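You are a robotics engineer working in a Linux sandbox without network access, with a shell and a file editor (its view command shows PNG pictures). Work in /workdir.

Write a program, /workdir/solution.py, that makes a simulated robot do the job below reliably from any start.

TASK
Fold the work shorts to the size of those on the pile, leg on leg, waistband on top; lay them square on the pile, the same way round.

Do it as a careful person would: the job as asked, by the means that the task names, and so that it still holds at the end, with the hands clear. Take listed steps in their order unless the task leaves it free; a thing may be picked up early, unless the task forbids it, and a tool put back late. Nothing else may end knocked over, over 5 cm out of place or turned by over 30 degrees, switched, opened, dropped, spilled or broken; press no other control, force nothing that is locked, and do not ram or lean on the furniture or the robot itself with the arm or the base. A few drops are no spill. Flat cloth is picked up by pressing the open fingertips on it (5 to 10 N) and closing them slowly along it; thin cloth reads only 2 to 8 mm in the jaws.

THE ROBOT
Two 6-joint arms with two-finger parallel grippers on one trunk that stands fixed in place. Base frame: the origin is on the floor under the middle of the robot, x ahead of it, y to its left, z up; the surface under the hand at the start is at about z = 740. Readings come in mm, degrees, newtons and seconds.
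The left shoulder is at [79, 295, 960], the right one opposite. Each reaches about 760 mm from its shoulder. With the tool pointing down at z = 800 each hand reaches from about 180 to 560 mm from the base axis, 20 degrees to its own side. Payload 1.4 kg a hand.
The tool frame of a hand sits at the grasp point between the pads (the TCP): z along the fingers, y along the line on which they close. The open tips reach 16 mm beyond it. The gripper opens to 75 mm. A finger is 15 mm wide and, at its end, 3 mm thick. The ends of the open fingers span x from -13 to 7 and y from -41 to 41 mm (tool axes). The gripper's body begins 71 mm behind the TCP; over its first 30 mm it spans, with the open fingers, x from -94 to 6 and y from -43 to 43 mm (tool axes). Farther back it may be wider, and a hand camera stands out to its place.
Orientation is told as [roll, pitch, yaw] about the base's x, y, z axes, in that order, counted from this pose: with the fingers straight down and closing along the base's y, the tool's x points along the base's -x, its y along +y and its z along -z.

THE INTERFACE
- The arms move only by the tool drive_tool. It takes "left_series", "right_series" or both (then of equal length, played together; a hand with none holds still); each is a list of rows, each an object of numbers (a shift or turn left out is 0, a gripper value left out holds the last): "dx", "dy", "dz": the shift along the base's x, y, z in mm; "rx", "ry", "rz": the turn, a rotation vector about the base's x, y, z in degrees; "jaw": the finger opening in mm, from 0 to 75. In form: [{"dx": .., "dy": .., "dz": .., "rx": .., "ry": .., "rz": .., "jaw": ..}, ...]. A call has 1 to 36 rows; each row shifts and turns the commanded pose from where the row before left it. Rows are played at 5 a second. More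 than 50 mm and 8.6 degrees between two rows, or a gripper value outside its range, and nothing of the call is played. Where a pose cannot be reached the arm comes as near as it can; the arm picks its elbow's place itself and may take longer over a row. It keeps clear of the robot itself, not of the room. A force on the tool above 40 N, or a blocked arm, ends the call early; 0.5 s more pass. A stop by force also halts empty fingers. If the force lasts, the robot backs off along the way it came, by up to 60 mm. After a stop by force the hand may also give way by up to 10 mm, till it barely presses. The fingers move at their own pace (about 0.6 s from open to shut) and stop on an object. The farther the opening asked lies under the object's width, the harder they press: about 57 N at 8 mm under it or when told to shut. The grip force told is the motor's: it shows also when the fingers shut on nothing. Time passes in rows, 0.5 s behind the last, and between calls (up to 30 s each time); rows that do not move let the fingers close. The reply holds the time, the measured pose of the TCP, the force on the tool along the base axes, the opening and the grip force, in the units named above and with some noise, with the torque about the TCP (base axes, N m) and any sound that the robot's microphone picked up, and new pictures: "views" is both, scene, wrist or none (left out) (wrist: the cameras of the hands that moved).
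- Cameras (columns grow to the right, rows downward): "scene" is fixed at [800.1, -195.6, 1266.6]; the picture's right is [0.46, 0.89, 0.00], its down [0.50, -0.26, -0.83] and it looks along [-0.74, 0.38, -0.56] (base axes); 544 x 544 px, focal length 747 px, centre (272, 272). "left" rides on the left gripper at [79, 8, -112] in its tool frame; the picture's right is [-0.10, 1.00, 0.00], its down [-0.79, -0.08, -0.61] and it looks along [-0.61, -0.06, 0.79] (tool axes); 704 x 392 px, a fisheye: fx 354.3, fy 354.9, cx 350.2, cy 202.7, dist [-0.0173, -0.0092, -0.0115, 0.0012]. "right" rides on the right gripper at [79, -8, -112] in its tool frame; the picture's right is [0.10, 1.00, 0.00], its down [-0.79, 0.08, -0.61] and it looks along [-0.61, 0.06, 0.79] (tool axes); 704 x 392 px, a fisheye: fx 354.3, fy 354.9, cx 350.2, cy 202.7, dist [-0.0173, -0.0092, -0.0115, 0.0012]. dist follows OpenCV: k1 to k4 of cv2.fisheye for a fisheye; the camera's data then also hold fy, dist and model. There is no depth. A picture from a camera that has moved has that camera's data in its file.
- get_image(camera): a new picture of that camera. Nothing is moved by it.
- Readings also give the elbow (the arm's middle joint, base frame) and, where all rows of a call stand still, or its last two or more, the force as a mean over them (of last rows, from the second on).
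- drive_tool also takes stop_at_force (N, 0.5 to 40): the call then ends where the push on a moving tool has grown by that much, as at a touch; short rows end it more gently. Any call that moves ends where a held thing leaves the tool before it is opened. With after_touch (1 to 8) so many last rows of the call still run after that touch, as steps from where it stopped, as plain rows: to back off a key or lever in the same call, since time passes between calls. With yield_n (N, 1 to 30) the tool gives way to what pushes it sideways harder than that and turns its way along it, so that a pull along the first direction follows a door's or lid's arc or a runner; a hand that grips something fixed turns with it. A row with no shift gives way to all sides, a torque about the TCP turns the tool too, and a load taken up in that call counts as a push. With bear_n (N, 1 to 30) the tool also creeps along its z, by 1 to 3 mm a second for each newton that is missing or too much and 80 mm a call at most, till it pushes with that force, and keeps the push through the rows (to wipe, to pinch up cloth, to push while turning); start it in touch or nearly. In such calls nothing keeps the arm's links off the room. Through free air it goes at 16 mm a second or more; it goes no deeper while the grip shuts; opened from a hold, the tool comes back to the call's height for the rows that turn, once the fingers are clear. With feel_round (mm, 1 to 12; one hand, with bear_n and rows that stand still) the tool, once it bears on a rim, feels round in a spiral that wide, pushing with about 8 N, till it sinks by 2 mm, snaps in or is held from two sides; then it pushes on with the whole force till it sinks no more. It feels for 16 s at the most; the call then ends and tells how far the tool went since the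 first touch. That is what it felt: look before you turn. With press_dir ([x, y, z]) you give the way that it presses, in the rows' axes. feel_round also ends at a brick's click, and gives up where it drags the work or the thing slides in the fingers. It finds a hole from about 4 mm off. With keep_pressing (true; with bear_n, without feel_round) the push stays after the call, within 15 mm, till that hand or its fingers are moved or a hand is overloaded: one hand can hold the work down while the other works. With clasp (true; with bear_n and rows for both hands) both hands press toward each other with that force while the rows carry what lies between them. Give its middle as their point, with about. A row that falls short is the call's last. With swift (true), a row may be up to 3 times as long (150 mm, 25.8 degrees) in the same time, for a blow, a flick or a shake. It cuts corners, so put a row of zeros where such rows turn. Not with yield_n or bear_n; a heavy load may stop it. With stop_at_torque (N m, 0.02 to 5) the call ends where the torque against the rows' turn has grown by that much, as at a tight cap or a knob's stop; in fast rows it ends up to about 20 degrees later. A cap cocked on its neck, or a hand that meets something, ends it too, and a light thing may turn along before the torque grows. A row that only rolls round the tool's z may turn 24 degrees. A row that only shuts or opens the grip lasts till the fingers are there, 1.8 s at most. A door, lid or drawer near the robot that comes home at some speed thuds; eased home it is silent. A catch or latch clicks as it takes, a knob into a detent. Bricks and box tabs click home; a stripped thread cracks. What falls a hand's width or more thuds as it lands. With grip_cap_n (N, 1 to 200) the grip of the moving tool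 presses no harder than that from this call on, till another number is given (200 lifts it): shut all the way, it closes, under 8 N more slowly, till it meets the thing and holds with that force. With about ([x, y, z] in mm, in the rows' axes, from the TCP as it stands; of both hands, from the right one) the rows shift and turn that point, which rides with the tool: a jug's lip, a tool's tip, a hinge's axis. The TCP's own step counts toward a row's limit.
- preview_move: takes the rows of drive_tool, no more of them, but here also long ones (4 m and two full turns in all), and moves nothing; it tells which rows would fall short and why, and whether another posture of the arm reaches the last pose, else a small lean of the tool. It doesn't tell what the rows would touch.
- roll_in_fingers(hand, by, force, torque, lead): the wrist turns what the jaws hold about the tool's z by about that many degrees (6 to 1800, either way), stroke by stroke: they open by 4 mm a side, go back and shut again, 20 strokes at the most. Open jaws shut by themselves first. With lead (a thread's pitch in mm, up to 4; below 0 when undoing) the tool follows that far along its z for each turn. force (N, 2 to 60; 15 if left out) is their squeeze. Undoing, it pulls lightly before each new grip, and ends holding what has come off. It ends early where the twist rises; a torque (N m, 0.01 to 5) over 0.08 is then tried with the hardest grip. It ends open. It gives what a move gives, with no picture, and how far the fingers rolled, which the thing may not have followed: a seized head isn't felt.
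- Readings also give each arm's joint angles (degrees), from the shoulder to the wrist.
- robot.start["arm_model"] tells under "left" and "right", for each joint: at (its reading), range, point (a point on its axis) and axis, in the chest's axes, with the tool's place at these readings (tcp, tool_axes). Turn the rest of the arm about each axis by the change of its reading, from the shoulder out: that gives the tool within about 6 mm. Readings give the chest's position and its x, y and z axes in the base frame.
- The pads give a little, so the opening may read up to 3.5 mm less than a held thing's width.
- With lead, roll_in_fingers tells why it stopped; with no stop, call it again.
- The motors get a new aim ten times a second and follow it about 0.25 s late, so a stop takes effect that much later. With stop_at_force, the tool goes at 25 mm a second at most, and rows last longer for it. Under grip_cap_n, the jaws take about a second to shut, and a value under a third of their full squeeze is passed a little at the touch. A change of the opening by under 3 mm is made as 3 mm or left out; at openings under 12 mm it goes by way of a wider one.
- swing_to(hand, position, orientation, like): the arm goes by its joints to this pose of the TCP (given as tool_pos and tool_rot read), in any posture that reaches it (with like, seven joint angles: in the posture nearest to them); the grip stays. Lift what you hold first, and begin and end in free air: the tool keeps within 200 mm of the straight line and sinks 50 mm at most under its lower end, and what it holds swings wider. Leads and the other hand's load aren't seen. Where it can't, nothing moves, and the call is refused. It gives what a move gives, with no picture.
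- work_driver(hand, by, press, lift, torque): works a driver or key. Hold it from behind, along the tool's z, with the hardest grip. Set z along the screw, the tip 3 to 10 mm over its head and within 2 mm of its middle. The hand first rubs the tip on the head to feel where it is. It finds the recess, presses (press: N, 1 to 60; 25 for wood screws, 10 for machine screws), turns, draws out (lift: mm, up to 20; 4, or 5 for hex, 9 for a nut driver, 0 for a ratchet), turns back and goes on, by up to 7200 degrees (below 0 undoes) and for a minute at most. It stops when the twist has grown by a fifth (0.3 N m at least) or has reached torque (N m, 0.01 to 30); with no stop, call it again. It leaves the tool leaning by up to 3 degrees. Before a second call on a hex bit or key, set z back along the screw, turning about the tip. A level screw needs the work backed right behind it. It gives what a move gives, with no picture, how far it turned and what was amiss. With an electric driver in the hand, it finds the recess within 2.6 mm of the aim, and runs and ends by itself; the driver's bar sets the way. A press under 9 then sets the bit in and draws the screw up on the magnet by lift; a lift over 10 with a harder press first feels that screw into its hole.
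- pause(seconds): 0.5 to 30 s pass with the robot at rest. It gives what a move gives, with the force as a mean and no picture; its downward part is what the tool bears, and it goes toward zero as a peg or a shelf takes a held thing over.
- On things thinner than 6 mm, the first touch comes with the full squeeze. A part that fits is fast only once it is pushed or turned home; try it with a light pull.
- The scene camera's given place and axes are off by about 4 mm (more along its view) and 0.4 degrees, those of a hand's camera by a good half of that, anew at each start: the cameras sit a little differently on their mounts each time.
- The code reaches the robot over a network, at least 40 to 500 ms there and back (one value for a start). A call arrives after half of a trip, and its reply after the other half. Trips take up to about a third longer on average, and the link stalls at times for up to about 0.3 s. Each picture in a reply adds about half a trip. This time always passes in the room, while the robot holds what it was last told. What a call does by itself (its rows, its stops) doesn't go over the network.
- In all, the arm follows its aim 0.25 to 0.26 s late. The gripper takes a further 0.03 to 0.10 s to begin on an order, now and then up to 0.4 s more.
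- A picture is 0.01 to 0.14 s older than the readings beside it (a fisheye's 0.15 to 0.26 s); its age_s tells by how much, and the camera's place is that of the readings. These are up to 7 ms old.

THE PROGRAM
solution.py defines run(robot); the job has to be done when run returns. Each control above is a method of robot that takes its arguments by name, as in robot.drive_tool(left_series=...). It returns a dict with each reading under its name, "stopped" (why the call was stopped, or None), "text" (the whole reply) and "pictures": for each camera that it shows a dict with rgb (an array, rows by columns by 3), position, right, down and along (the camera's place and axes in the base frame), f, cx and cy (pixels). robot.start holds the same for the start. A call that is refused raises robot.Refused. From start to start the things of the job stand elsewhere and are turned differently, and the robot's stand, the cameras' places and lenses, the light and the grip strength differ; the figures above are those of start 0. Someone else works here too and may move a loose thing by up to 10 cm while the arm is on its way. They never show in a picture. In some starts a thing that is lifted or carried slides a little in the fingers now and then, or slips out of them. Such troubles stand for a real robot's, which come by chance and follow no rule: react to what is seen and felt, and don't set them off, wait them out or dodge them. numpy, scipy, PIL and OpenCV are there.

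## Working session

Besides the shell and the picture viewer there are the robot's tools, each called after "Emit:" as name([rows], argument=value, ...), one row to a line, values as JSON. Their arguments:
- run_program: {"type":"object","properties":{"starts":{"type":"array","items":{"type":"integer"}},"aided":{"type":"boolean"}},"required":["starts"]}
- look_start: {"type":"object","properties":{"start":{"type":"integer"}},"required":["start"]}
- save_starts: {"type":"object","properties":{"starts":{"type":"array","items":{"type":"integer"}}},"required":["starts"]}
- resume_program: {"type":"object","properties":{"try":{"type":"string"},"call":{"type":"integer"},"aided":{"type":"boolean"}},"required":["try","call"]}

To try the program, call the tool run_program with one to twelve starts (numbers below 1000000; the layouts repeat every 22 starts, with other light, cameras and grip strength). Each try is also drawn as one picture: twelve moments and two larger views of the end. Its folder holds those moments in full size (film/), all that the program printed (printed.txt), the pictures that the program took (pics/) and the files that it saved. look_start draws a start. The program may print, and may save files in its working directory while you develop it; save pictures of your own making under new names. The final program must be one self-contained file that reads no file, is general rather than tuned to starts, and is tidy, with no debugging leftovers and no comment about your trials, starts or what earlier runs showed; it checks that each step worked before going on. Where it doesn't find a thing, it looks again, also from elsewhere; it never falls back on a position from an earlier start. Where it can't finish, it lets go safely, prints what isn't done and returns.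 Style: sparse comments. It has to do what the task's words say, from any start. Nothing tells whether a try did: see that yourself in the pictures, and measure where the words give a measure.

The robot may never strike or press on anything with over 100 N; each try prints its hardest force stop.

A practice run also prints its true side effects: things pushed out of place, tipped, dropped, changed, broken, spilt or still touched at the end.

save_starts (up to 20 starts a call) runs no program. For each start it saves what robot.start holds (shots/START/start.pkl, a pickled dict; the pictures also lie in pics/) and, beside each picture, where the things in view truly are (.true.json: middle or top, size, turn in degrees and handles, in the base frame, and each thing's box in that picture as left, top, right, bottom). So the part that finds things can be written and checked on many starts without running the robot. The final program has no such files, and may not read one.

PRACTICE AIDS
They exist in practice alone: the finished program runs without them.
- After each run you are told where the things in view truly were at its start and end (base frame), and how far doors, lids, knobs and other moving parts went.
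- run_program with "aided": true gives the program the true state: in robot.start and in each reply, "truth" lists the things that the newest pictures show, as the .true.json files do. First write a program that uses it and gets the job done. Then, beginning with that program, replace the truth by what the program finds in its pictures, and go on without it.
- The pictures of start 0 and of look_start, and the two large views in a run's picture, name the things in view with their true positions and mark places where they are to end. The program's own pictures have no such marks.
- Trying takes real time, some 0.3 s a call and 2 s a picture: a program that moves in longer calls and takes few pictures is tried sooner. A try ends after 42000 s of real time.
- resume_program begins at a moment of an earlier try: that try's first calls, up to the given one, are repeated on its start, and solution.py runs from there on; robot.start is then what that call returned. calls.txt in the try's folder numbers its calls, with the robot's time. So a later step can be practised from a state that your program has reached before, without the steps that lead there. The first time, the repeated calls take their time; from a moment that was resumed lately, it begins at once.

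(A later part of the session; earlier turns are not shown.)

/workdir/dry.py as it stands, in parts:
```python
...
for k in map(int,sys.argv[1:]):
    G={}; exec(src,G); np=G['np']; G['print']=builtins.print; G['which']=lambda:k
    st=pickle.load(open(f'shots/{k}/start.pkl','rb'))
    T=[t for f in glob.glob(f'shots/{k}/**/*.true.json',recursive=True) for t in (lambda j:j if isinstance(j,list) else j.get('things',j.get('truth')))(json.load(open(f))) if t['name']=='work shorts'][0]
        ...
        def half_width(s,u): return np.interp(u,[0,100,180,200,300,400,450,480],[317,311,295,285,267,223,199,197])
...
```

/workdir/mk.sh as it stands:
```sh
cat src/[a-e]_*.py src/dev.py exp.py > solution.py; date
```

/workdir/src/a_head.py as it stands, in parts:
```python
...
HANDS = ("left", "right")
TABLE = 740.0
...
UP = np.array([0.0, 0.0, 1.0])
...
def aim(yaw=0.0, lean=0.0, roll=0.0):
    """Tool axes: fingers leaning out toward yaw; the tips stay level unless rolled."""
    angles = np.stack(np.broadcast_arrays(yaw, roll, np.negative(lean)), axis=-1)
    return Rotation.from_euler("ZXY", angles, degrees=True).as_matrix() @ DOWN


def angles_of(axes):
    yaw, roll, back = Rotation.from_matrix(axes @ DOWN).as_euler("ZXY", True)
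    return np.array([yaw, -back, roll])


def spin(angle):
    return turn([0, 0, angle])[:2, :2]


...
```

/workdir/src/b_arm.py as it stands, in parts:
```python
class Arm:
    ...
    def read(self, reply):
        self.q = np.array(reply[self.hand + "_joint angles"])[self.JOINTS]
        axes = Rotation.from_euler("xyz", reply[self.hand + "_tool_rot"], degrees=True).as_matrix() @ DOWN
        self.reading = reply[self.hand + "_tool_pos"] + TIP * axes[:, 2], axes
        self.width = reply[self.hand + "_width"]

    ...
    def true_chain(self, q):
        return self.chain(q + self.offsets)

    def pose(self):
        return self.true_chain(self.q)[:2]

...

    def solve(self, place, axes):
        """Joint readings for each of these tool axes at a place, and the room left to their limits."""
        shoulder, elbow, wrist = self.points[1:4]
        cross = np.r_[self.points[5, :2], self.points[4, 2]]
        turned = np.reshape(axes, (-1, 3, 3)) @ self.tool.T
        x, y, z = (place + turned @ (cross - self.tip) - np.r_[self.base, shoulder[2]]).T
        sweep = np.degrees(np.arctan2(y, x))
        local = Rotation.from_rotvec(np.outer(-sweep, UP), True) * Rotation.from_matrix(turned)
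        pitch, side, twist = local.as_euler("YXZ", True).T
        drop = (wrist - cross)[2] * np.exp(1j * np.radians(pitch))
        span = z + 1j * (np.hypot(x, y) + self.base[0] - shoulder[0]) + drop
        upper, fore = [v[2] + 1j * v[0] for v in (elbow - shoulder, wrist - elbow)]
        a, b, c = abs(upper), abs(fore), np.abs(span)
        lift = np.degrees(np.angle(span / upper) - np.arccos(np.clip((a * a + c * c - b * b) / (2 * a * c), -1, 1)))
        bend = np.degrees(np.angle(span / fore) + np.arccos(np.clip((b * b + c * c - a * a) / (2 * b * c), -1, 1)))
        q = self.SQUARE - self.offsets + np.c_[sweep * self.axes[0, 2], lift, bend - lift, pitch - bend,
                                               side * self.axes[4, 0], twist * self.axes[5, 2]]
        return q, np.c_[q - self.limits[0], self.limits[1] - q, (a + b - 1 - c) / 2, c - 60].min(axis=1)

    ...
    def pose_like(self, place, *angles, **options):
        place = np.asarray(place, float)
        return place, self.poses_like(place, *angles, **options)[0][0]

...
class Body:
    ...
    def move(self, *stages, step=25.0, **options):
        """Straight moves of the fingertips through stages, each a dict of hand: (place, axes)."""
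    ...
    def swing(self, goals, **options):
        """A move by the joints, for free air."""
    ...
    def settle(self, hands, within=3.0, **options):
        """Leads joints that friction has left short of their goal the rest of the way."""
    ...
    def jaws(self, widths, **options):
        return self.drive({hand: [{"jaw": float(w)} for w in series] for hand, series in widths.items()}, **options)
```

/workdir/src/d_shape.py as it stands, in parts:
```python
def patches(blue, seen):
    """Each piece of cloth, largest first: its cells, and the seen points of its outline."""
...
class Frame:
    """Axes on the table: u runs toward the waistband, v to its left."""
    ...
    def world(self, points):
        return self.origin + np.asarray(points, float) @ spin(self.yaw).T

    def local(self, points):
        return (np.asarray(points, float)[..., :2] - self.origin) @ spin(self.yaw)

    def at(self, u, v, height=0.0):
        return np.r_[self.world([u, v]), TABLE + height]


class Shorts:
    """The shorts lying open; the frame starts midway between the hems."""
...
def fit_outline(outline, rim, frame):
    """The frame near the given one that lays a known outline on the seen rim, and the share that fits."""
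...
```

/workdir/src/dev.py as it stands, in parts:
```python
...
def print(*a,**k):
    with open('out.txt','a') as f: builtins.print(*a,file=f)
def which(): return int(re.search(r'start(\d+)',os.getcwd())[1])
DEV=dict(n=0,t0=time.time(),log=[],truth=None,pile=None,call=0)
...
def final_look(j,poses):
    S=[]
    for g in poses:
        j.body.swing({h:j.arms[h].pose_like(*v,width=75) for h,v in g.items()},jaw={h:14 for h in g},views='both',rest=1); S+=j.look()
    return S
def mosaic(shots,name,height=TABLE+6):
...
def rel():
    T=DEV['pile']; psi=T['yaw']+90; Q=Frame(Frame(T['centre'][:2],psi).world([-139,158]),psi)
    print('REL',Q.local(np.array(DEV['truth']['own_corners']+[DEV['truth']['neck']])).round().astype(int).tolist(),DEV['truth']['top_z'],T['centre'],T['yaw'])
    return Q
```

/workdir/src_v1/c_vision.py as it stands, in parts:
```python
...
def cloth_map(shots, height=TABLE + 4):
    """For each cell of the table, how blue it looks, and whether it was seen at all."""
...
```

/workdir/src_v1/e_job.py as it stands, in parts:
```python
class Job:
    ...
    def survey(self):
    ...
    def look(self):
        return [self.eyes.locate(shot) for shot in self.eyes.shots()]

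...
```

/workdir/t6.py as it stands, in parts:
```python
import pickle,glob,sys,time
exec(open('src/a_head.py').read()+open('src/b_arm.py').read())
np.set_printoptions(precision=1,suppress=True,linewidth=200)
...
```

```bash
cd /workdir && python3 - <<'EOF'
s=open('src/b_arm.py').read()
s=s.replace('''    def solve(self, place, axes):''','''    def touched(self, height):
        """Corrects the joint offsets by the knowledge that the fingertips rest at this height."""
        tip, tool, jacobian = self.true_chain(self.q)
        slope = np.radians(jacobian[2])
        miss = height + max(-7 * tool[2, 0], 13 * tool[2, 0]) - tip[2]
        self.offsets = self.offsets + slope * np.clip(miss, -20, 20) / (slope @ slope + 16)

    def solve(self, place, axes):''')
open('src/b_arm.py','w').write(s)
EOF
cat > exp.py <<'EOF'
def run(robot):
    j=Job(robot); b=j.body; A=j.arms; k=which()
    P=dict(uN=62,uF=445,wN=72,yF=-14,rows=4,roll=35,f2=9,r2=4,gam=0,over=0,diag=0,R=752,vR=-245,S0=(340,-270,33),S1=(245,110,26),dirn=50,uC=205,hitch=0)
    P.update({14:dict(over=10),36:dict(gam=15,over=6,vR=-255),58:dict(gam=28,vR=-255),80:dict(diag=130),102:dict(gam=15,diag=130,dirn=55),
              3:dict(over=14),25:dict(gam=25,over=8,vR=-255),2:dict(gam=15),0:dict(gam=10),6:dict(over=4),9:dict(gam=15,diag=150),11:dict(diag=150,hitch=-90)}[k])
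    shots=j.survey(); cells,rim=patches(*cloth_map(shots))[0]; sh=Shorts(cells,rim); F=sh.frame
    print(F.origin,F.yaw,sh.length,sh.crotch,sh.even)
    def up(g,d): return {h:(p+d*UP,R) for h,(p,R) in g.items()}
    def show(g): print('PLAN',{h:(p.round().tolist(),angles_of(R).round().tolist()) for h,(p,R) in g.items()}); return g
    def pinch(g,w,f=8,rows=P['rows']):
        b.move(up(g,18),step=15,jaw=w); b.settle(g)
        b.move(g,step=6,push={h:-f*UP for h in g})
        b.jaws({h:np.r_[np.linspace(w[h],14,rows)[1:],0,0] for h in g})
        for h in g: A[h].touched(TABLE)
        return {h:(A[h].pose()[0],g[h][1]) for h in g}
    far=F.world([P['uF'],0])-A['left'].base
    if np.linalg.norm(far)>672:
        way=spin(90+np.clip((F.origin[0]-190)*.4,-20,20))[:,0]; s=next(s for s in range(0,400,5) if np.linalg.norm(far+s*way)<650)
        e=way@spin(F.yaw); u=215+250*e[0]/e[1]
        g=show({'left':A['left'].pose_like(F.at(u,sh.half_width(u)-40,2),P['hitch'],0,width=45,costs=(3,1,0),rise=45)})
        b.swing(up(g,45)); pinch(g,{'left':45},rows=3); g2={'left':(g['left'][0]+np.r_[way*s,0],g['left'][1])}
        b.move(up(g,25),step=10,push={'left':UP}); b.move(up(g2,25),up(g2,10),step=15,push={'left':0*UP}); b.jaws({'left':[25,50]}); b.move(up(g2,60))
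        S=final_look(j,[{'left':((480,250,980),-20,0),'right':((480,-150,980),20,0)},{'left':((310,260,960),-95,0),'right':((310,-200,960),95,0)}]); mosaic(S,'drag.png')
        F,share=fit_outline(sh.rim,patches(*cloth_map(S))[0][1],Frame(F.origin+way*s,F.yaw)); print('DRAG',s,way,F.origin,F.yaw,share)
    g={'right':A['right'].pose_like(F.at(sh.crotch+12,0,2),F.yaw,0,width=75,costs=(3,1,0),rise=45)}
    b.swing(dict(up(g,45),left=((520,260,900),aim(-20,30))),views='both',rest=1,jaw={h:75 for h in HANDS}); j.look(); pinch(g,{'right':75})
    b.move(up(g,25),step=10,push={'right':0*UP}); b.jaws({'right':[20,40]}); b.move(up(g,70),jaw={'right':75})
    g=show({'right':A['right'].pose_like(F.at(P['uN'],0,2),F.yaw,0,width=75,costs=(3,1,0),rise=45),
       'left':A['left'].pose_like(F.at(P['uF'],0,2),F.yaw+P['yF'],25,width=75,costs=(2,1,0),rise=45)})
    b.swing({'right':(g['right'][0]+[20,0,110],g['right'][1])})
    b.swing(up(g,45),views='both',rest=1); print([s.marks for s in j.look()])
    g=pinch(g,{'right':P['wN'],'left':75})
    b.move(up(g,30),step=10,push={h:1.5*UP for h in HANDS})
    span=np.linalg.norm(g['left'][0]-g['right'][0])-3; print('span',span); a0={h:angles_of(R)-[F.yaw,0,0] for h,(p,R) in g.items()}
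    def stage(x,y,yaw,zn,zf,roll=0):
        G=Frame([x,y],yaw)
        return show({h:A[h].pose_like(G.at(u,0,z),a0[h][0]+yaw,a0[h][1],roll,costs=(1,1.5,.7)) for h,u,z in (('right',0,zn),('left',(span**2-(zn-zf)**2)**.5,zf))})
    x,y=g['right'][0][:2]; Ln=283-P['wN']/2; Lf=165
    S0,S1=np.array(P['S0'],float),np.array(P['S1'],float)
    b.move(stage(x+10,y-30,F.yaw+6,130,110),stage(x+40,y-90,15,Ln+45,Lf+60),stage(*S0,Ln+45,Lf+55),step=25,views='both',rest=2)
    def down(s,roll=0,dz=0):
        K=[0,.2,.42,.62,.78,.91,1]
        return stage(*(S0+s*(S1-S0)),np.interp(s,K,[Ln+22,Ln-8,Ln-38,Ln-82,Ln-145,52,20])+dz,np.interp(s,K,[Lf+30,Lf+5,Lf-15,Lf-38,Lf-78,44,20])+dz,roll)
    b.move(down(0),down(.2),step=20); b.move(down(.42),down(.62),step=20,views='scene')
    b.move(down(.78,-10),down(.91,-20),down(1,-25),step=20,push={h:0*UP for h in HANDS})
    b.jaws({h:[25,50] for h in HANDS})
    b.move(down(1.07,-20,8),down(1.1,-10,80),step=20)
    T=DEV['pile']; psi=T['yaw']+90; c=np.array(T['centre'][:2])
    S=final_look(j,[{'left':((480,260,980),-35,0),'right':((350,-140,980),80,-15)},{'left':((330,200,980),-80,-15),'right':((c[0],c[1]+120,990),-90,-25)}])
    mosaic(S,'half.png'); SP=final_look(j,[{'right':((c[0],c[1]-60,990),-90,-25)}]); mosaic([s for s in S[3:]+SP if s.arm is A['right']],'pile.png',772)
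    G=Frame(Frame(S1[:2],S1[2]).world([-P['uN'],60]),S1[2]-4)
    cells,rim=min(patches(*cloth_map(S)),key=lambda p:np.linalg.norm(p[0].mean(0)-G.world([240,-140])))
    outline=np.vstack([sh.rim[sh.rim[:,1]<0],np.c_[np.arange(sh.crotch,sh.length),0*np.arange(sh.crotch,sh.length)]])
    G,share=fit_outline(outline,rim,G); print('half',G.origin,G.yaw,share); print('HALF',G.local(np.array(DEV['truth']['own_corners']+[DEV['truth']['neck']])).round().astype(int).tolist(),DEV['truth']['top_z'])
    u,v=G.local(rim).T; V={'left':min(v[(abs(u-q)<8)].max() for q in (P['uC']-36,P['uC']+36))-20 if len(u)>9 else -30,'right':P['vR']}; print(V)
    g=show({h:A[h].pose_like(G.at(P['uC'],V[h],4),G.yaw-90,l,width=75,costs=(3,1,0),rise=45) for h,l in (('left',46),('right',0))})
    b.swing({'left':A['left'].pose_like(g['left'][0]+[0,40,130],G.yaw-90,30),'right':A['right'].pose_like(g['right'][0]+[0,-60,130],G.yaw-90,0)},jaw={h:75 for h in HANDS})
    b.swing(up(g,45),views='both',rest=1); print([s.marks for s in j.look()])
    g=pinch(g,{h:75 for h in HANDS},P['f2'],P['r2'])
    b.move(up(g,30),step=10,push={h:1.5*UP for h in HANDS})
    span=np.linalg.norm(g['left'][0]-g['right'][0])-3; print('span',span); a0={h:angles_of(R)-[G.yaw,0,0] for h,(p,R) in g.items()}; Lw,Ll=443-P['uC'],P['uC']-37
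    def held(p,yaw,z,roll,tilt=0):
        H=Frame(p,yaw); t=np.radians(tilt)
        return show({h:A[h].pose_like(H.at(0,-v*np.cos(t),z+v*np.sin(t)),a0[h][0]+yaw,a0[h][1]+tilt,roll,width=30,costs=(1.5,1.5,.3)) for h,v in (('left',0),('right',span))})
    Q=Frame(Frame(c,psi).world([-139,158]),psi); pull=P['diag']*spin(psi+P['dirn'])[:,0]; Q1=Frame(Q.origin+pull,psi)
    def spot(d):
        for side in np.arange(0,600,2.):
            p=Q1.world([32+d,V['left']+side])
            if np.linalg.norm(p-A['left'].base)<P['R']: return p
    p0=spot(0)
    alpha=next(a for a in range(0,90) if np.linalg.norm(p0+290*spin(psi+a)[:,0]-A['left'].base)<P['R']); e=spin(psi+alpha)[:,0]
    gam=min(P['gam'],alpha); print('alpha',alpha,'short',Q1.local(p0)[1]-V['left'],'gam',gam)
    def lay(d,z,tilt=gam): return held(p0+d*e,psi+alpha,32+z,P['roll'],tilt)
    p=g['left'][0][:2]
    b.move(held(p,G.yaw,150,5),held(p+[20,-20],G.yaw,Lw+60,20),step=20)
    b.move(lay(290,Lw+28),step=25,views='both',rest=2)
    b.move(lay(290,Lw-12),lay(250,Lw-42),lay(210,Ll+4),lay(165,Ll-18),lay(120,Ll-46),step=20)
    b.move(lay(70,80),lay(30,45),lay(0,27,gam*.8),step=20,views='wrist',push={h:.4*UP for h in HANDS}); rel()
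    def swept(a,tilt=0,d=0): return held(spot(d),psi+a,59,P['roll'],tilt)
    end=swept(0); st=[swept(a,max(a-alpha+gam,0)*.8,span*np.sin(np.radians(max(-a,0)))*0) for a in np.linspace(alpha,-P['over'],5)[1:]]
    b.move(*st,step=12); rel()
    if P['over']: b.move(end,step=12); rel()
    def off(h,d): return {h:A[h].pose_like(end[h][0]+np.r_[spin(psi)@d[:2],d[2]],*angles_of(end[h][1]),width=35,costs=(1,1,.5))}
    b.jaws({'left':[20,35]}); b.move(off('left',[-12,45,18]),off('left',[0,90,110]),step=20)
    if P['diag']:
        S=final_look(j,[{'left':((400,-100,900),-60,35)}]); mosaic(S,'mid.png',760); rel()
        for i in range(3):
            end=off('right',np.r_[-P['diag']/3*spin(P['dirn'])[:,0],0]); b.move(end,step=12,push={'right':np.r_[-pull/P['diag'],.4]}); rel()
    b.jaws({'right':[20,35]}); b.move(off('right',[-35,0,22]),off('right',[-35,0,110]),step=20,push={'right':0*UP})
    S=final_look(j,[{'left':((400,-100,900),-60,35),'right':((c[0],c[1]-60,990),-90,-25)},{'right':((c[0],c[1]+130,990),-90,-25),'left':((400,0,900),-60,35)}])
    mosaic([s for s in S if s.arm and s.arm.hand=='right'],'end.png',780); print('FINAL'); rel()
EOF
python3 - <<'EOF'
s=open('/workdir/src/dev.py').read()
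s=s.replace("DEV['truth']['top_z'],T['centre'],T['yaw'])","DEV['truth']['top_z'],'C',Q.local(np.array(DEV['truth']['corners'])).round().astype(int).tolist(),T['centre'],T['yaw'])")
open('/workdir/src/dev.py','w').write(s)
s=open('/workdir/dry.py').read()
s=s.replace("G['which']=lambda:k\n","G['which']=lambda k=k:k; k%=22\n")
open('/workdir/dry.py','w').write(s)
EOF
sh mk.sh; for k in 14 36 58 80 102 3 25 2 0 6 9 11; do python3 dry.py $k > tmp/dry$k.txt 2>&1; grep "START\|TROUBLE\|alpha\|Error\|DRAG" tmp/dry$k.txt; awk '/play/{printf "%s/%s ",$4,$7}' tmp/dry$k.txt; echo; done
```

```text
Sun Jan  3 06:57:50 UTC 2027
START 14 [190. -20.]
alpha 29 short -1.0658141036401503e-14 gam 0
92/124 302/125 263/110 144/120 157/93 163/75 158/82 149/122 155/99 42/49 44/24 46/9 44/14 40/53 141/77 77/93 71/19 77/21 83/72 229/131 420/242 164/143 117/71 117/44 117/26 109/34 107/76 110/130 84/102 87/12 82/9 81/9 80/8 85/102 101/68 308/167 
START 14 [190. -20.]
alpha 29 short -1.0658141036401503e-14 gam 15
92/124 302/125 263/110 144/120 157/93 163/75 158/82 149/122 155/99 42/49 44/24 46/9 44/14 40/53 141/77 77/93 71/19 77/21 83/72 229/131 420/242 174/143 126/71 126/44 126/26 119/34 116/76 117/130 115/119 96/12 78/4 81/9 81/8 85/102 101/68 308/167 
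START 14 [190. -20.]
alpha 29 short -1.0658141036401503e-14 gam 28
92/124 302/125 263/110 144/120 157/93 163/75 158/82 149/122 155/99 42/49 44/24 46/9 44/14 40/53 141/77 77/93 71/19 77/21 83/72 229/131 420/242 174/143 126/71 126/44 126/26 119/34 116/76 103/131 100/102 84/8 81/4 81/8 85/102 101/68 308/167 
START 14 [190. -20.]
alpha 27 short -1.0658141036401503e-14 gam 0
92/124 302/125 263/110 144/120 157/93 163/75 158/82 149/122 155/99 42/49 44/24 46/9 44/14 40/53 141/77 77/93 71/19 77/21 83/72 229/131 420/242 164/143 117/71 117/44 117/26 109/34 107/76 109/133 99/157 108/66 107/66 123/79 196/162 294/99 302/99 306/99 302/102 291/167 308/167 
START 14 [190. -20.]
alpha 24 short -1.0658141036401503e-14 gam 15
92/124 302/125 263/110 144/120 157/93 163/75 158/82 149/122 155/99 42/49 44/24 46/9 44/14 40/53 141/77 77/93 71/19 77/21 83/72 229/131 420/242 164/143 117/71 117/44 117/26 109/34 107/76 91/134 91/133 100/45 102/49 123/79 192/155 290/99 302/99 306/99 302/102 291/167 308/167 
START 3 [190. -20.]
alpha 39 short 14.000000000000004 gam 0
141/126 302/125 263/110 144/120 157/93 162/75 158/82 148/122 155/99 42/49 44/24 46/9 45/14 40/53 142/77 77/93 71/19 77/21 83/71 228/137 420/264 164/143 117/71 117/44 117/26 109/34 106/76 110/132 107/126 108/12 101/11 109/42 111/38 130/91 144/100 306/167 
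START 3 [190. -20.]
alpha 39 short 14.000000000000004 gam 25
141/126 302/125 263/110 144/120 157/93 162/75 158/82 148/122 155/99 42/49 44/24 46/9 45/14 40/53 142/77 77/93 71/19 77/21 83/71 228/137 420/264 173/143 126/71 126/44 126/26 118/34 116/76 96/133 95/110 104/12 107/14 111/42 111/38 130/97 144/100 306/167 
START 2 [190. -20.]
alpha 13 short 7.105427357601002e-15 gam 13
135/133 302/125 263/110 144/120 156/93 162/75 158/82 148/122 154/99 42/49 43/24 45/9 44/15 39/53 141/77 77/94 70/19 77/21 83/72 232/98 422/156 164/143 117/71 117/43 117/25 109/33 106/75 106/129 82/96 38/16 103/14 82/8 85/79 119/52 304/154 
START 0 [190.  80.]
alpha 14 short 1.0658141036401503e-14 gam 10
142/112 302/125 263/110 56/113 66/93 70/75 67/83 66/114 75/99 28/49 31/24 35/9 31/14 32/53 149/77 90/93 84/19 87/21 93/71 231/86 364/148 163/143 117/71 117/44 116/26 108/34 106/76 103/131 99/133 78/15 76/13 76/11 115/12 137/36 267/132 
START 6 [190.  80.]
alpha 0 short 0.0 gam 0
155/85 302/125 263/110 56/113 66/93 70/75 67/83 66/114 75/99 28/49 31/24 35/9 31/14 32/53 152/77 89/93 84/19 87/21 92/71 231/78 354/133 163/143 117/71 117/44 117/26 109/34 106/76 103/129 101/107 68/15 88/15 87/15 79/7 119/23 146/44 249/118 
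START 9 [240. -70.]
DRAG 105 [-0.3  0.9] [204.1  28.7] 0.0 1
alpha 45 short 10.00000000000001 gam 15
167/120 302/124 263/110 248/109 294/93 296/75 295/82 306/63 386/69 206/93 222/115 118/120 108/93 117/75 110/82 97/122 100/113 35/47 37/24 40/11 37/17 33/52 151/77 88/92 79/14 81/12 87/72 228/142 424/260 163/142 116/71 116/44 116/26 109/36 106/76 72/133 74/117 110/12 110/8 122/51 203/157 296/99 303/99 308/99 303/102 294/167 313/167 
START 11 [190. -70.]
DRAG 70 [0. 1.] [190.   0.] 0.0 1
alpha 24 short 3.552713678800501e-15 gam 0
159/103 302/125 263/110 224/120 226/93 229/75 227/82 241/85 294/102 203/127 222/115 146/120 138/93 146/75 140/82 129/122 136/99 40/49 42/24 45/9 42/16 42/53 151/77 82/93 76/19 82/21 87/72 227/142 424/273 163/142 116/71 116/44 116/26 108/34 106/76 109/133 109/131 121/37 113/32 123/55 153/123 295/99 302/99 307/99 302/102 291/167 309/167 
```

Emit:
run_program(starts=[14,36,58,80,102,3,25,2,0,6,9,11], aided=true)

```text
start 14: the program ran to its end; ended at 142 s after 45 calls; force stops 0; side effects: none; picture: runs/019_start14/film.png
truly, at the start (base frame, mm): work shorts middle [428.0, -20.0, 743.0], its own corners (two of the hem, then the upper outer ends) [[190.0, 297.0, 747.0], [190.0, -337.0, 746.0], [670.0, -218.0, 747.0], [669.0, 175.0, 751.0]], the middle of its top edge [670.0, -20.0, 742.0], 100% lying open
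truly, at the end (base frame, mm): work shorts middle [396.0, -504.0, 780.0], its own corners (two of the hem, then the upper outer ends) [[479.0, -664.0, 781.0], [460.0, -676.0, 774.0], [552.0, -568.0, 777.0], [549.0, -540.0, 776.0]], the middle of its top edge [546.0, -376.0, 792.0], 32% lying open; folded work shorts middle [426.0, -531.0, 764.0], turned -88.0 degrees; folded work shorts middle [431.0, -525.0, 748.0], turned -91.0 degrees

start 36: the program ran to its end; ended at 163 s after 46 calls; force stops 0; side effects: none; picture: runs/019_start36/film.png
truly, at the start (base frame, mm): work shorts middle [428.0, -20.0, 743.0], its own corners (two of the hem, then the upper outer ends) [[190.0, 297.0, 747.0], [190.0, -337.0, 746.0], [670.0, -218.0, 747.0], [669.0, 175.0, 751.0]], the middle of its top edge [670.0, -20.0, 742.0], 100% lying open
truly, at the end (base frame, mm): work shorts middle [412.0, -506.0, 782.0], its own corners (two of the hem, then the upper outer ends) [[493.0, -677.0, 781.0], [480.0, -647.0, 774.0], [553.0, -561.0, 795.0], [564.0, -560.0, 775.0]], the middle of its top edge [561.0, -376.0, 778.0], 31% lying open; folded work shorts middle [426.0, -531.0, 764.0], turned -88.0 degrees; folded work shorts middle [431.0, -525.0, 748.0], turned -91.0 degrees

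start 58: the program ran to its end; ended at 138 s after 45 calls; force stops 0; side effects: none; picture: runs/019_start58/film.png
truly, at the start (base frame, mm): work shorts middle [428.0, -20.0, 743.0], its own corners (two of the hem, then the upper outer ends) [[190.0, 297.0, 747.0], [190.0, -337.0, 746.0], [670.0, -218.0, 747.0], [669.0, 175.0, 751.0]], the middle of its top edge [670.0, -20.0, 742.0], 100% lying open
truly, at the end (base frame, mm): work shorts middle [436.0, 95.0, 746.0], its own corners (two of the hem, then the upper outer ends) [[302.0, -149.0, 742.0], [317.0, -155.0, 745.0], [674.0, 118.0, 760.0], [656.0, 127.0, 743.0]], the middle of its top edge [604.0, 292.0, 746.0], 50% lying open; folded work shorts middle [426.0, -532.0, 764.0], turned -88.0 degrees; folded work shorts middle [432.0, -525.0, 748.0], turned -91.0 degrees

start 80: the program ran to its end; ended at 152 s after 49 calls; force stops 0; side effects: none; picture: runs/019_start80/film.png
truly, at the start (base frame, mm): work shorts middle [428.0, -20.0, 743.0], its own corners (two of the hem, then the upper outer ends) [[190.0, 297.0, 747.0], [190.0, -337.0, 746.0], [670.0, -218.0, 747.0], [669.0, 175.0, 751.0]], the middle of its top edge [670.0, -20.0, 742.0], 100% lying open
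truly, at the end (base frame, mm): work shorts middle [417.0, -502.0, 781.0], its own corners (two of the hem, then the upper outer ends) [[504.0, -651.0, 783.0], [490.0, -665.0, 774.0], [575.0, -548.0, 796.0], [585.0, -525.0, 768.0]], the middle of its top edge [567.0, -362.0, 789.0], 32% lying open; folded work shorts middle [426.0, -532.0, 764.0], turned -88.0 degrees; folded work shorts middle [431.0, -525.0, 748.0], turned -91.0 degrees

start 102: the program ran to its end; ended at 156 s after 48 calls; force stops 0; side effects: none; picture: runs/019_start102/film.png
truly, at the start (base frame, mm): work shorts middle [428.0, -20.0, 743.0], its own corners (two of the hem, then the upper outer ends) [[190.0, 297.0, 747.0], [190.0, -337.0, 746.0], [670.0, -218.0, 747.0], [669.0, 175.0, 751.0]], the middle of its top edge [670.0, -20.0, 742.0], 100% lying open; folded work shorts middle [426.0, -531.0, 764.0], turned -88.0 degrees; folded work shorts middle [431.0, -525.0, 748.0], turned -91.0 degrees
truly, at the end (base frame, mm): work shorts middle [439.0, 101.0, 745.0], its own corners (two of the hem, then the upper outer ends) [[281.0, -143.0, 742.0], [287.0, -151.0, 744.0], [689.0, 135.0, 756.0], [667.0, 147.0, 743.0]], the middle of its top edge [605.0, 311.0, 748.0], 52% lying open; folded work shorts middle [426.0, -531.0, 764.0], turned -88.0 degrees; folded work shorts middle [431.0, -525.0, 748.0], turned -91.0 degrees

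start 3: the program ran to its end; ended at 149 s after 46 calls; force stops 0; side effects: none; picture: runs/019_start3/film.png
truly, at the start (base frame, mm): work shorts middle [428.0, -20.0, 743.0], its own corners (two of the hem, then the upper outer ends) [[190.0, 297.0, 747.0], [190.0, -337.0, 746.0], [670.0, -218.0, 747.0], [669.0, 175.0, 751.0]], the middle of its top edge [670.0, -20.0, 742.0], 100% lying open
truly, at the end (base frame, mm): work shorts middle [426.0, -507.0, 780.0], its own corners (two of the hem, then the upper outer ends) [[469.0, -676.0, 774.0], [440.0, -690.0, 774.0], [561.0, -603.0, 784.0], [571.0, -573.0, 775.0]], the middle of its top edge [605.0, -422.0, 796.0], 33% lying open; folded work shorts middle [446.0, -542.0, 764.0], turned -95.0 degrees; folded work shorts middle [452.0, -536.0, 748.0], turned -98.0 degrees

start 25: the program ran to its end; ended at 144 s after 46 calls; force stops 0; side effects: none; picture: runs/019_start25/film.png
truly, at the start (base frame, mm): work shorts middle [428.0, -20.0, 743.0], its own corners (two of the hem, then the upper outer ends) [[190.0, 297.0, 747.0], [190.0, -337.0, 746.0], [670.0, -218.0, 747.0], [669.0, 175.0, 751.0]], the middle of its top edge [670.0, -20.0, 742.0], 100% lying open; folded work shorts middle [446.0, -542.0, 764.0], turned -95.0 degrees; folded work shorts middle [452.0, -537.0, 748.0], turned -98.0 degrees
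truly, at the end (base frame, mm): work shorts middle [460.0, -560.0, 785.0], its own corners (two of the hem, then the upper outer ends) [[487.0, -701.0, 774.0], [430.0, -644.0, 773.0], [568.0, -672.0, 754.0], [567.0, -651.0, 741.0]], the middle of its top edge [646.0, -501.0, 755.0], 27% lying open; folded work shorts middle [446.0, -542.0, 764.0], turned -95.0 degrees; folded work shorts middle [452.0, -537.0, 748.0], turned -98.0 degrees

start 2: the program ran to its end; ended at 153 s after 45 calls; force stops 0; side effects: none; picture: runs/019_start2/film.png
truly, at the start (base frame, mm): work shorts middle [428.0, -20.0, 743.0], its own corners (two of the hem, then the upper outer ends) [[190.0, 297.0, 747.0], [190.0, -337.0, 746.0], [670.0, -218.0, 747.0], [669.0, 175.0, 751.0]], the middle of its top edge [670.0, -20.0, 742.0], 100% lying open; folded work shorts middle [338.0, -514.0, 764.0], turned -86.0 degrees; folded work shorts middle [343.0, -507.0, 748.0], turned -88.0 degrees
truly, at the end (base frame, mm): work shorts middle [316.0, -491.0, 781.0], its own corners (two of the hem, then the upper outer ends) [[425.0, -625.0, 786.0], [379.0, -649.0, 773.0], [481.0, -532.0, 791.0], [467.0, -546.0, 777.0]], the middle of its top edge [465.0, -364.0, 772.0], 32% lying open; folded work shorts middle [338.0, -514.0, 764.0], turned -86.0 degrees; folded work shorts middle [343.0, -507.0, 748.0], turned -88.0 degrees

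start 0: the program ran to its end; ended at 130 s after 44 calls; force stops 0; side effects: none; picture: runs/019_start0/film.png
truly, at the start (base frame, mm): work shorts middle [428.0, 80.0, 743.0], its own corners (two of the hem, then the upper outer ends) [[190.0, 397.0, 747.0], [190.0, -237.0, 746.0], [670.0, -118.0, 747.0], [669.0, 275.0, 751.0]], the middle of its top edge [670.0, 80.0, 742.0], 100% lying open; folded work shorts middle [331.0, -448.0, 764.0], turned -99.0 degrees; folded work shorts middle [338.0, -442.0, 748.0], turned -102.0 degrees
truly, at the end (base frame, mm): work shorts middle [419.0, -451.0, 768.0], its own corners (two of the hem, then the upper outer ends) [[266.0, -194.0, 742.0], [306.0, -594.0, 774.0], [425.0, -687.0, 745.0], [677.0, -398.0, 752.0]], the middle of its top edge [557.0, -544.0, 748.0], 54% lying open; folded work shorts middle [331.0, -448.0, 764.0], turned -99.0 degrees; folded work shorts middle [338.0, -442.0, 748.0], turned -102.0 degrees

start 6: the program crashed; ended at 117 s after 36 calls; force stops 0; side effects: none; picture: runs/019_start6/film.png
truly, at the start (base frame, mm): work shorts middle [428.0, 80.0, 743.0], its own corners (two of the hem, then the upper outer ends) [[190.0, 397.0, 747.0], [190.0, -237.0, 746.0], [670.0, -118.0, 747.0], [669.0, 275.0, 751.0]], the middle of its top edge [670.0, 80.0, 742.0], 100% lying open; folded work shorts middle [320.0, -429.0, 764.0], turned -90.0 degrees; folded work shorts middle [326.0, -423.0, 748.0], turned -93.0 degrees
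truly, at the end (base frame, mm): work shorts middle [431.0, 107.0, 745.0], its own corners (two of the hem, then the upper outer ends) [[267.0, -141.0, 742.0], [276.0, -136.0, 752.0], [677.0, 149.0, 757.0], [666.0, 144.0, 743.0]], the middle of its top edge [595.0, 312.0, 742.0], 51% lying open; folded work shorts middle [320.0, -429.0, 764.0], turned -90.0 degrees; folded work shorts middle [326.0, -423.0, 748.0], turned -93.0 degrees
Traceback (most recent call last):
  File "solution.py", line 714, in run
    b.move(lay(70,80),lay(30,45),lay(0,27,gam*.8),step=20,views='wrist',push={h:.4*UP for h in HANDS}); rel()
                                 ~~~^^^^^^^^^^^^^
  File "solution.py", line 709, in lay
    def lay(d,z,tilt=gam): return held(p0+d*e,psi+alpha,32+z,P['roll'],tilt)
                                  ~~~~^^^^^^^^^^^^^^^^^^^^^^^^^^^^^^^^^^^^^^
  File "solution.py", line 700, in held
    return show({h:A[h].pose_like(H.at(0,-v*np.cos(t),z+v*np.sin(t)),a0[h][0]+yaw,a0[h][1]+tilt,roll,width=30,costs=(1.5,1.5,.3)) for h,v in (('left',0),('right',span))})
                   ~~~~~~~~~~~~~~^^^^^^^^^^^^^^^^^^^^^^^^^^^^^^^^^^^^^^^^^^^^^^^^^^^^^^^^^^^^^^^^^^^^^^^^^^^^^^^^^^^^^^^^^^^^^^^^
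  File "solution.py", line 174, in pose_like
    return place, self.poses_like(place, *angles, **options)[0][0]
                  ~~~~~~~~~~~~~~~^^^^^^^^^^^^^^^^^^^^^^^^^^^
  File "solution.py", line 168, in poses_like
    raise Trouble(f"the {self.hand} hand cannot reach {np.round(place)}")
<run_path>.Trouble: the left hand cannot reach [ 213. -435.  799.]

start 9: the program ran to its end; ended at 188 s after 60 calls; force stops 0; side effects: none; picture: runs/019_start9/film.png
truly, at the start (base frame, mm): work shorts middle [478.0, -70.0, 743.0], its own corners (two of the hem, then the upper outer ends) [[240.0, 247.0, 747.0], [240.0, -387.0, 746.0], [720.0, -268.0, 747.0], [719.0, 125.0, 751.0]], the middle of its top edge [720.0, -70.0, 742.0], 100% lying open; folded work shorts middle [437.0, -601.0, 764.0], turned -93.0 degrees; folded work shorts middle [443.0, -596.0, 748.0], turned -96.0 degrees
truly, at the end (base frame, mm): work shorts middle [433.0, -566.0, 781.0], its own corners (two of the hem, then the upper outer ends) [[510.0, -732.0, 772.0], [504.0, -725.0, 773.0], [589.0, -629.0, 780.0], [591.0, -608.0, 772.0]], the middle of its top edge [584.0, -436.0, 787.0], 31% lying open; folded work shorts middle [437.0, -601.0, 764.0], turned -93.0 degrees; folded work shorts middle [443.0, -596.0, 748.0], turned -96.0 degrees

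start 11: the program ran to its end; ended at 171 s after 60 calls; force stops 0; side effects: none; picture: runs/019_start11/film.png
truly, at the start (base frame, mm): work shorts middle [428.0, -70.0, 743.0], its own corners (two of the hem, then the upper outer ends) [[190.0, 247.0, 747.0], [190.0, -387.0, 746.0], [670.0, -268.0, 747.0], [669.0, 125.0, 751.0]], the middle of its top edge [670.0, -70.0, 742.0], 100% lying open; folded work shorts middle [457.0, -582.0, 764.0], turned -79.0 degrees; folded work shorts middle [462.0, -575.0, 748.0], turned -82.0 degrees
truly, at the end (base frame, mm): work shorts middle [437.0, -565.0, 781.0], its own corners (two of the hem, then the upper outer ends) [[552.0, -710.0, 779.0], [549.0, -711.0, 773.0], [601.0, -593.0, 789.0], [596.0, -567.0, 776.0]], the middle of its top edge [557.0, -410.0, 790.0], 32% lying open; folded work shorts middle [457.0, -582.0, 764.0], turned -79.0 degrees; folded work shorts middle [462.0, -575.0, 748.0], turned -82.0 degrees
```

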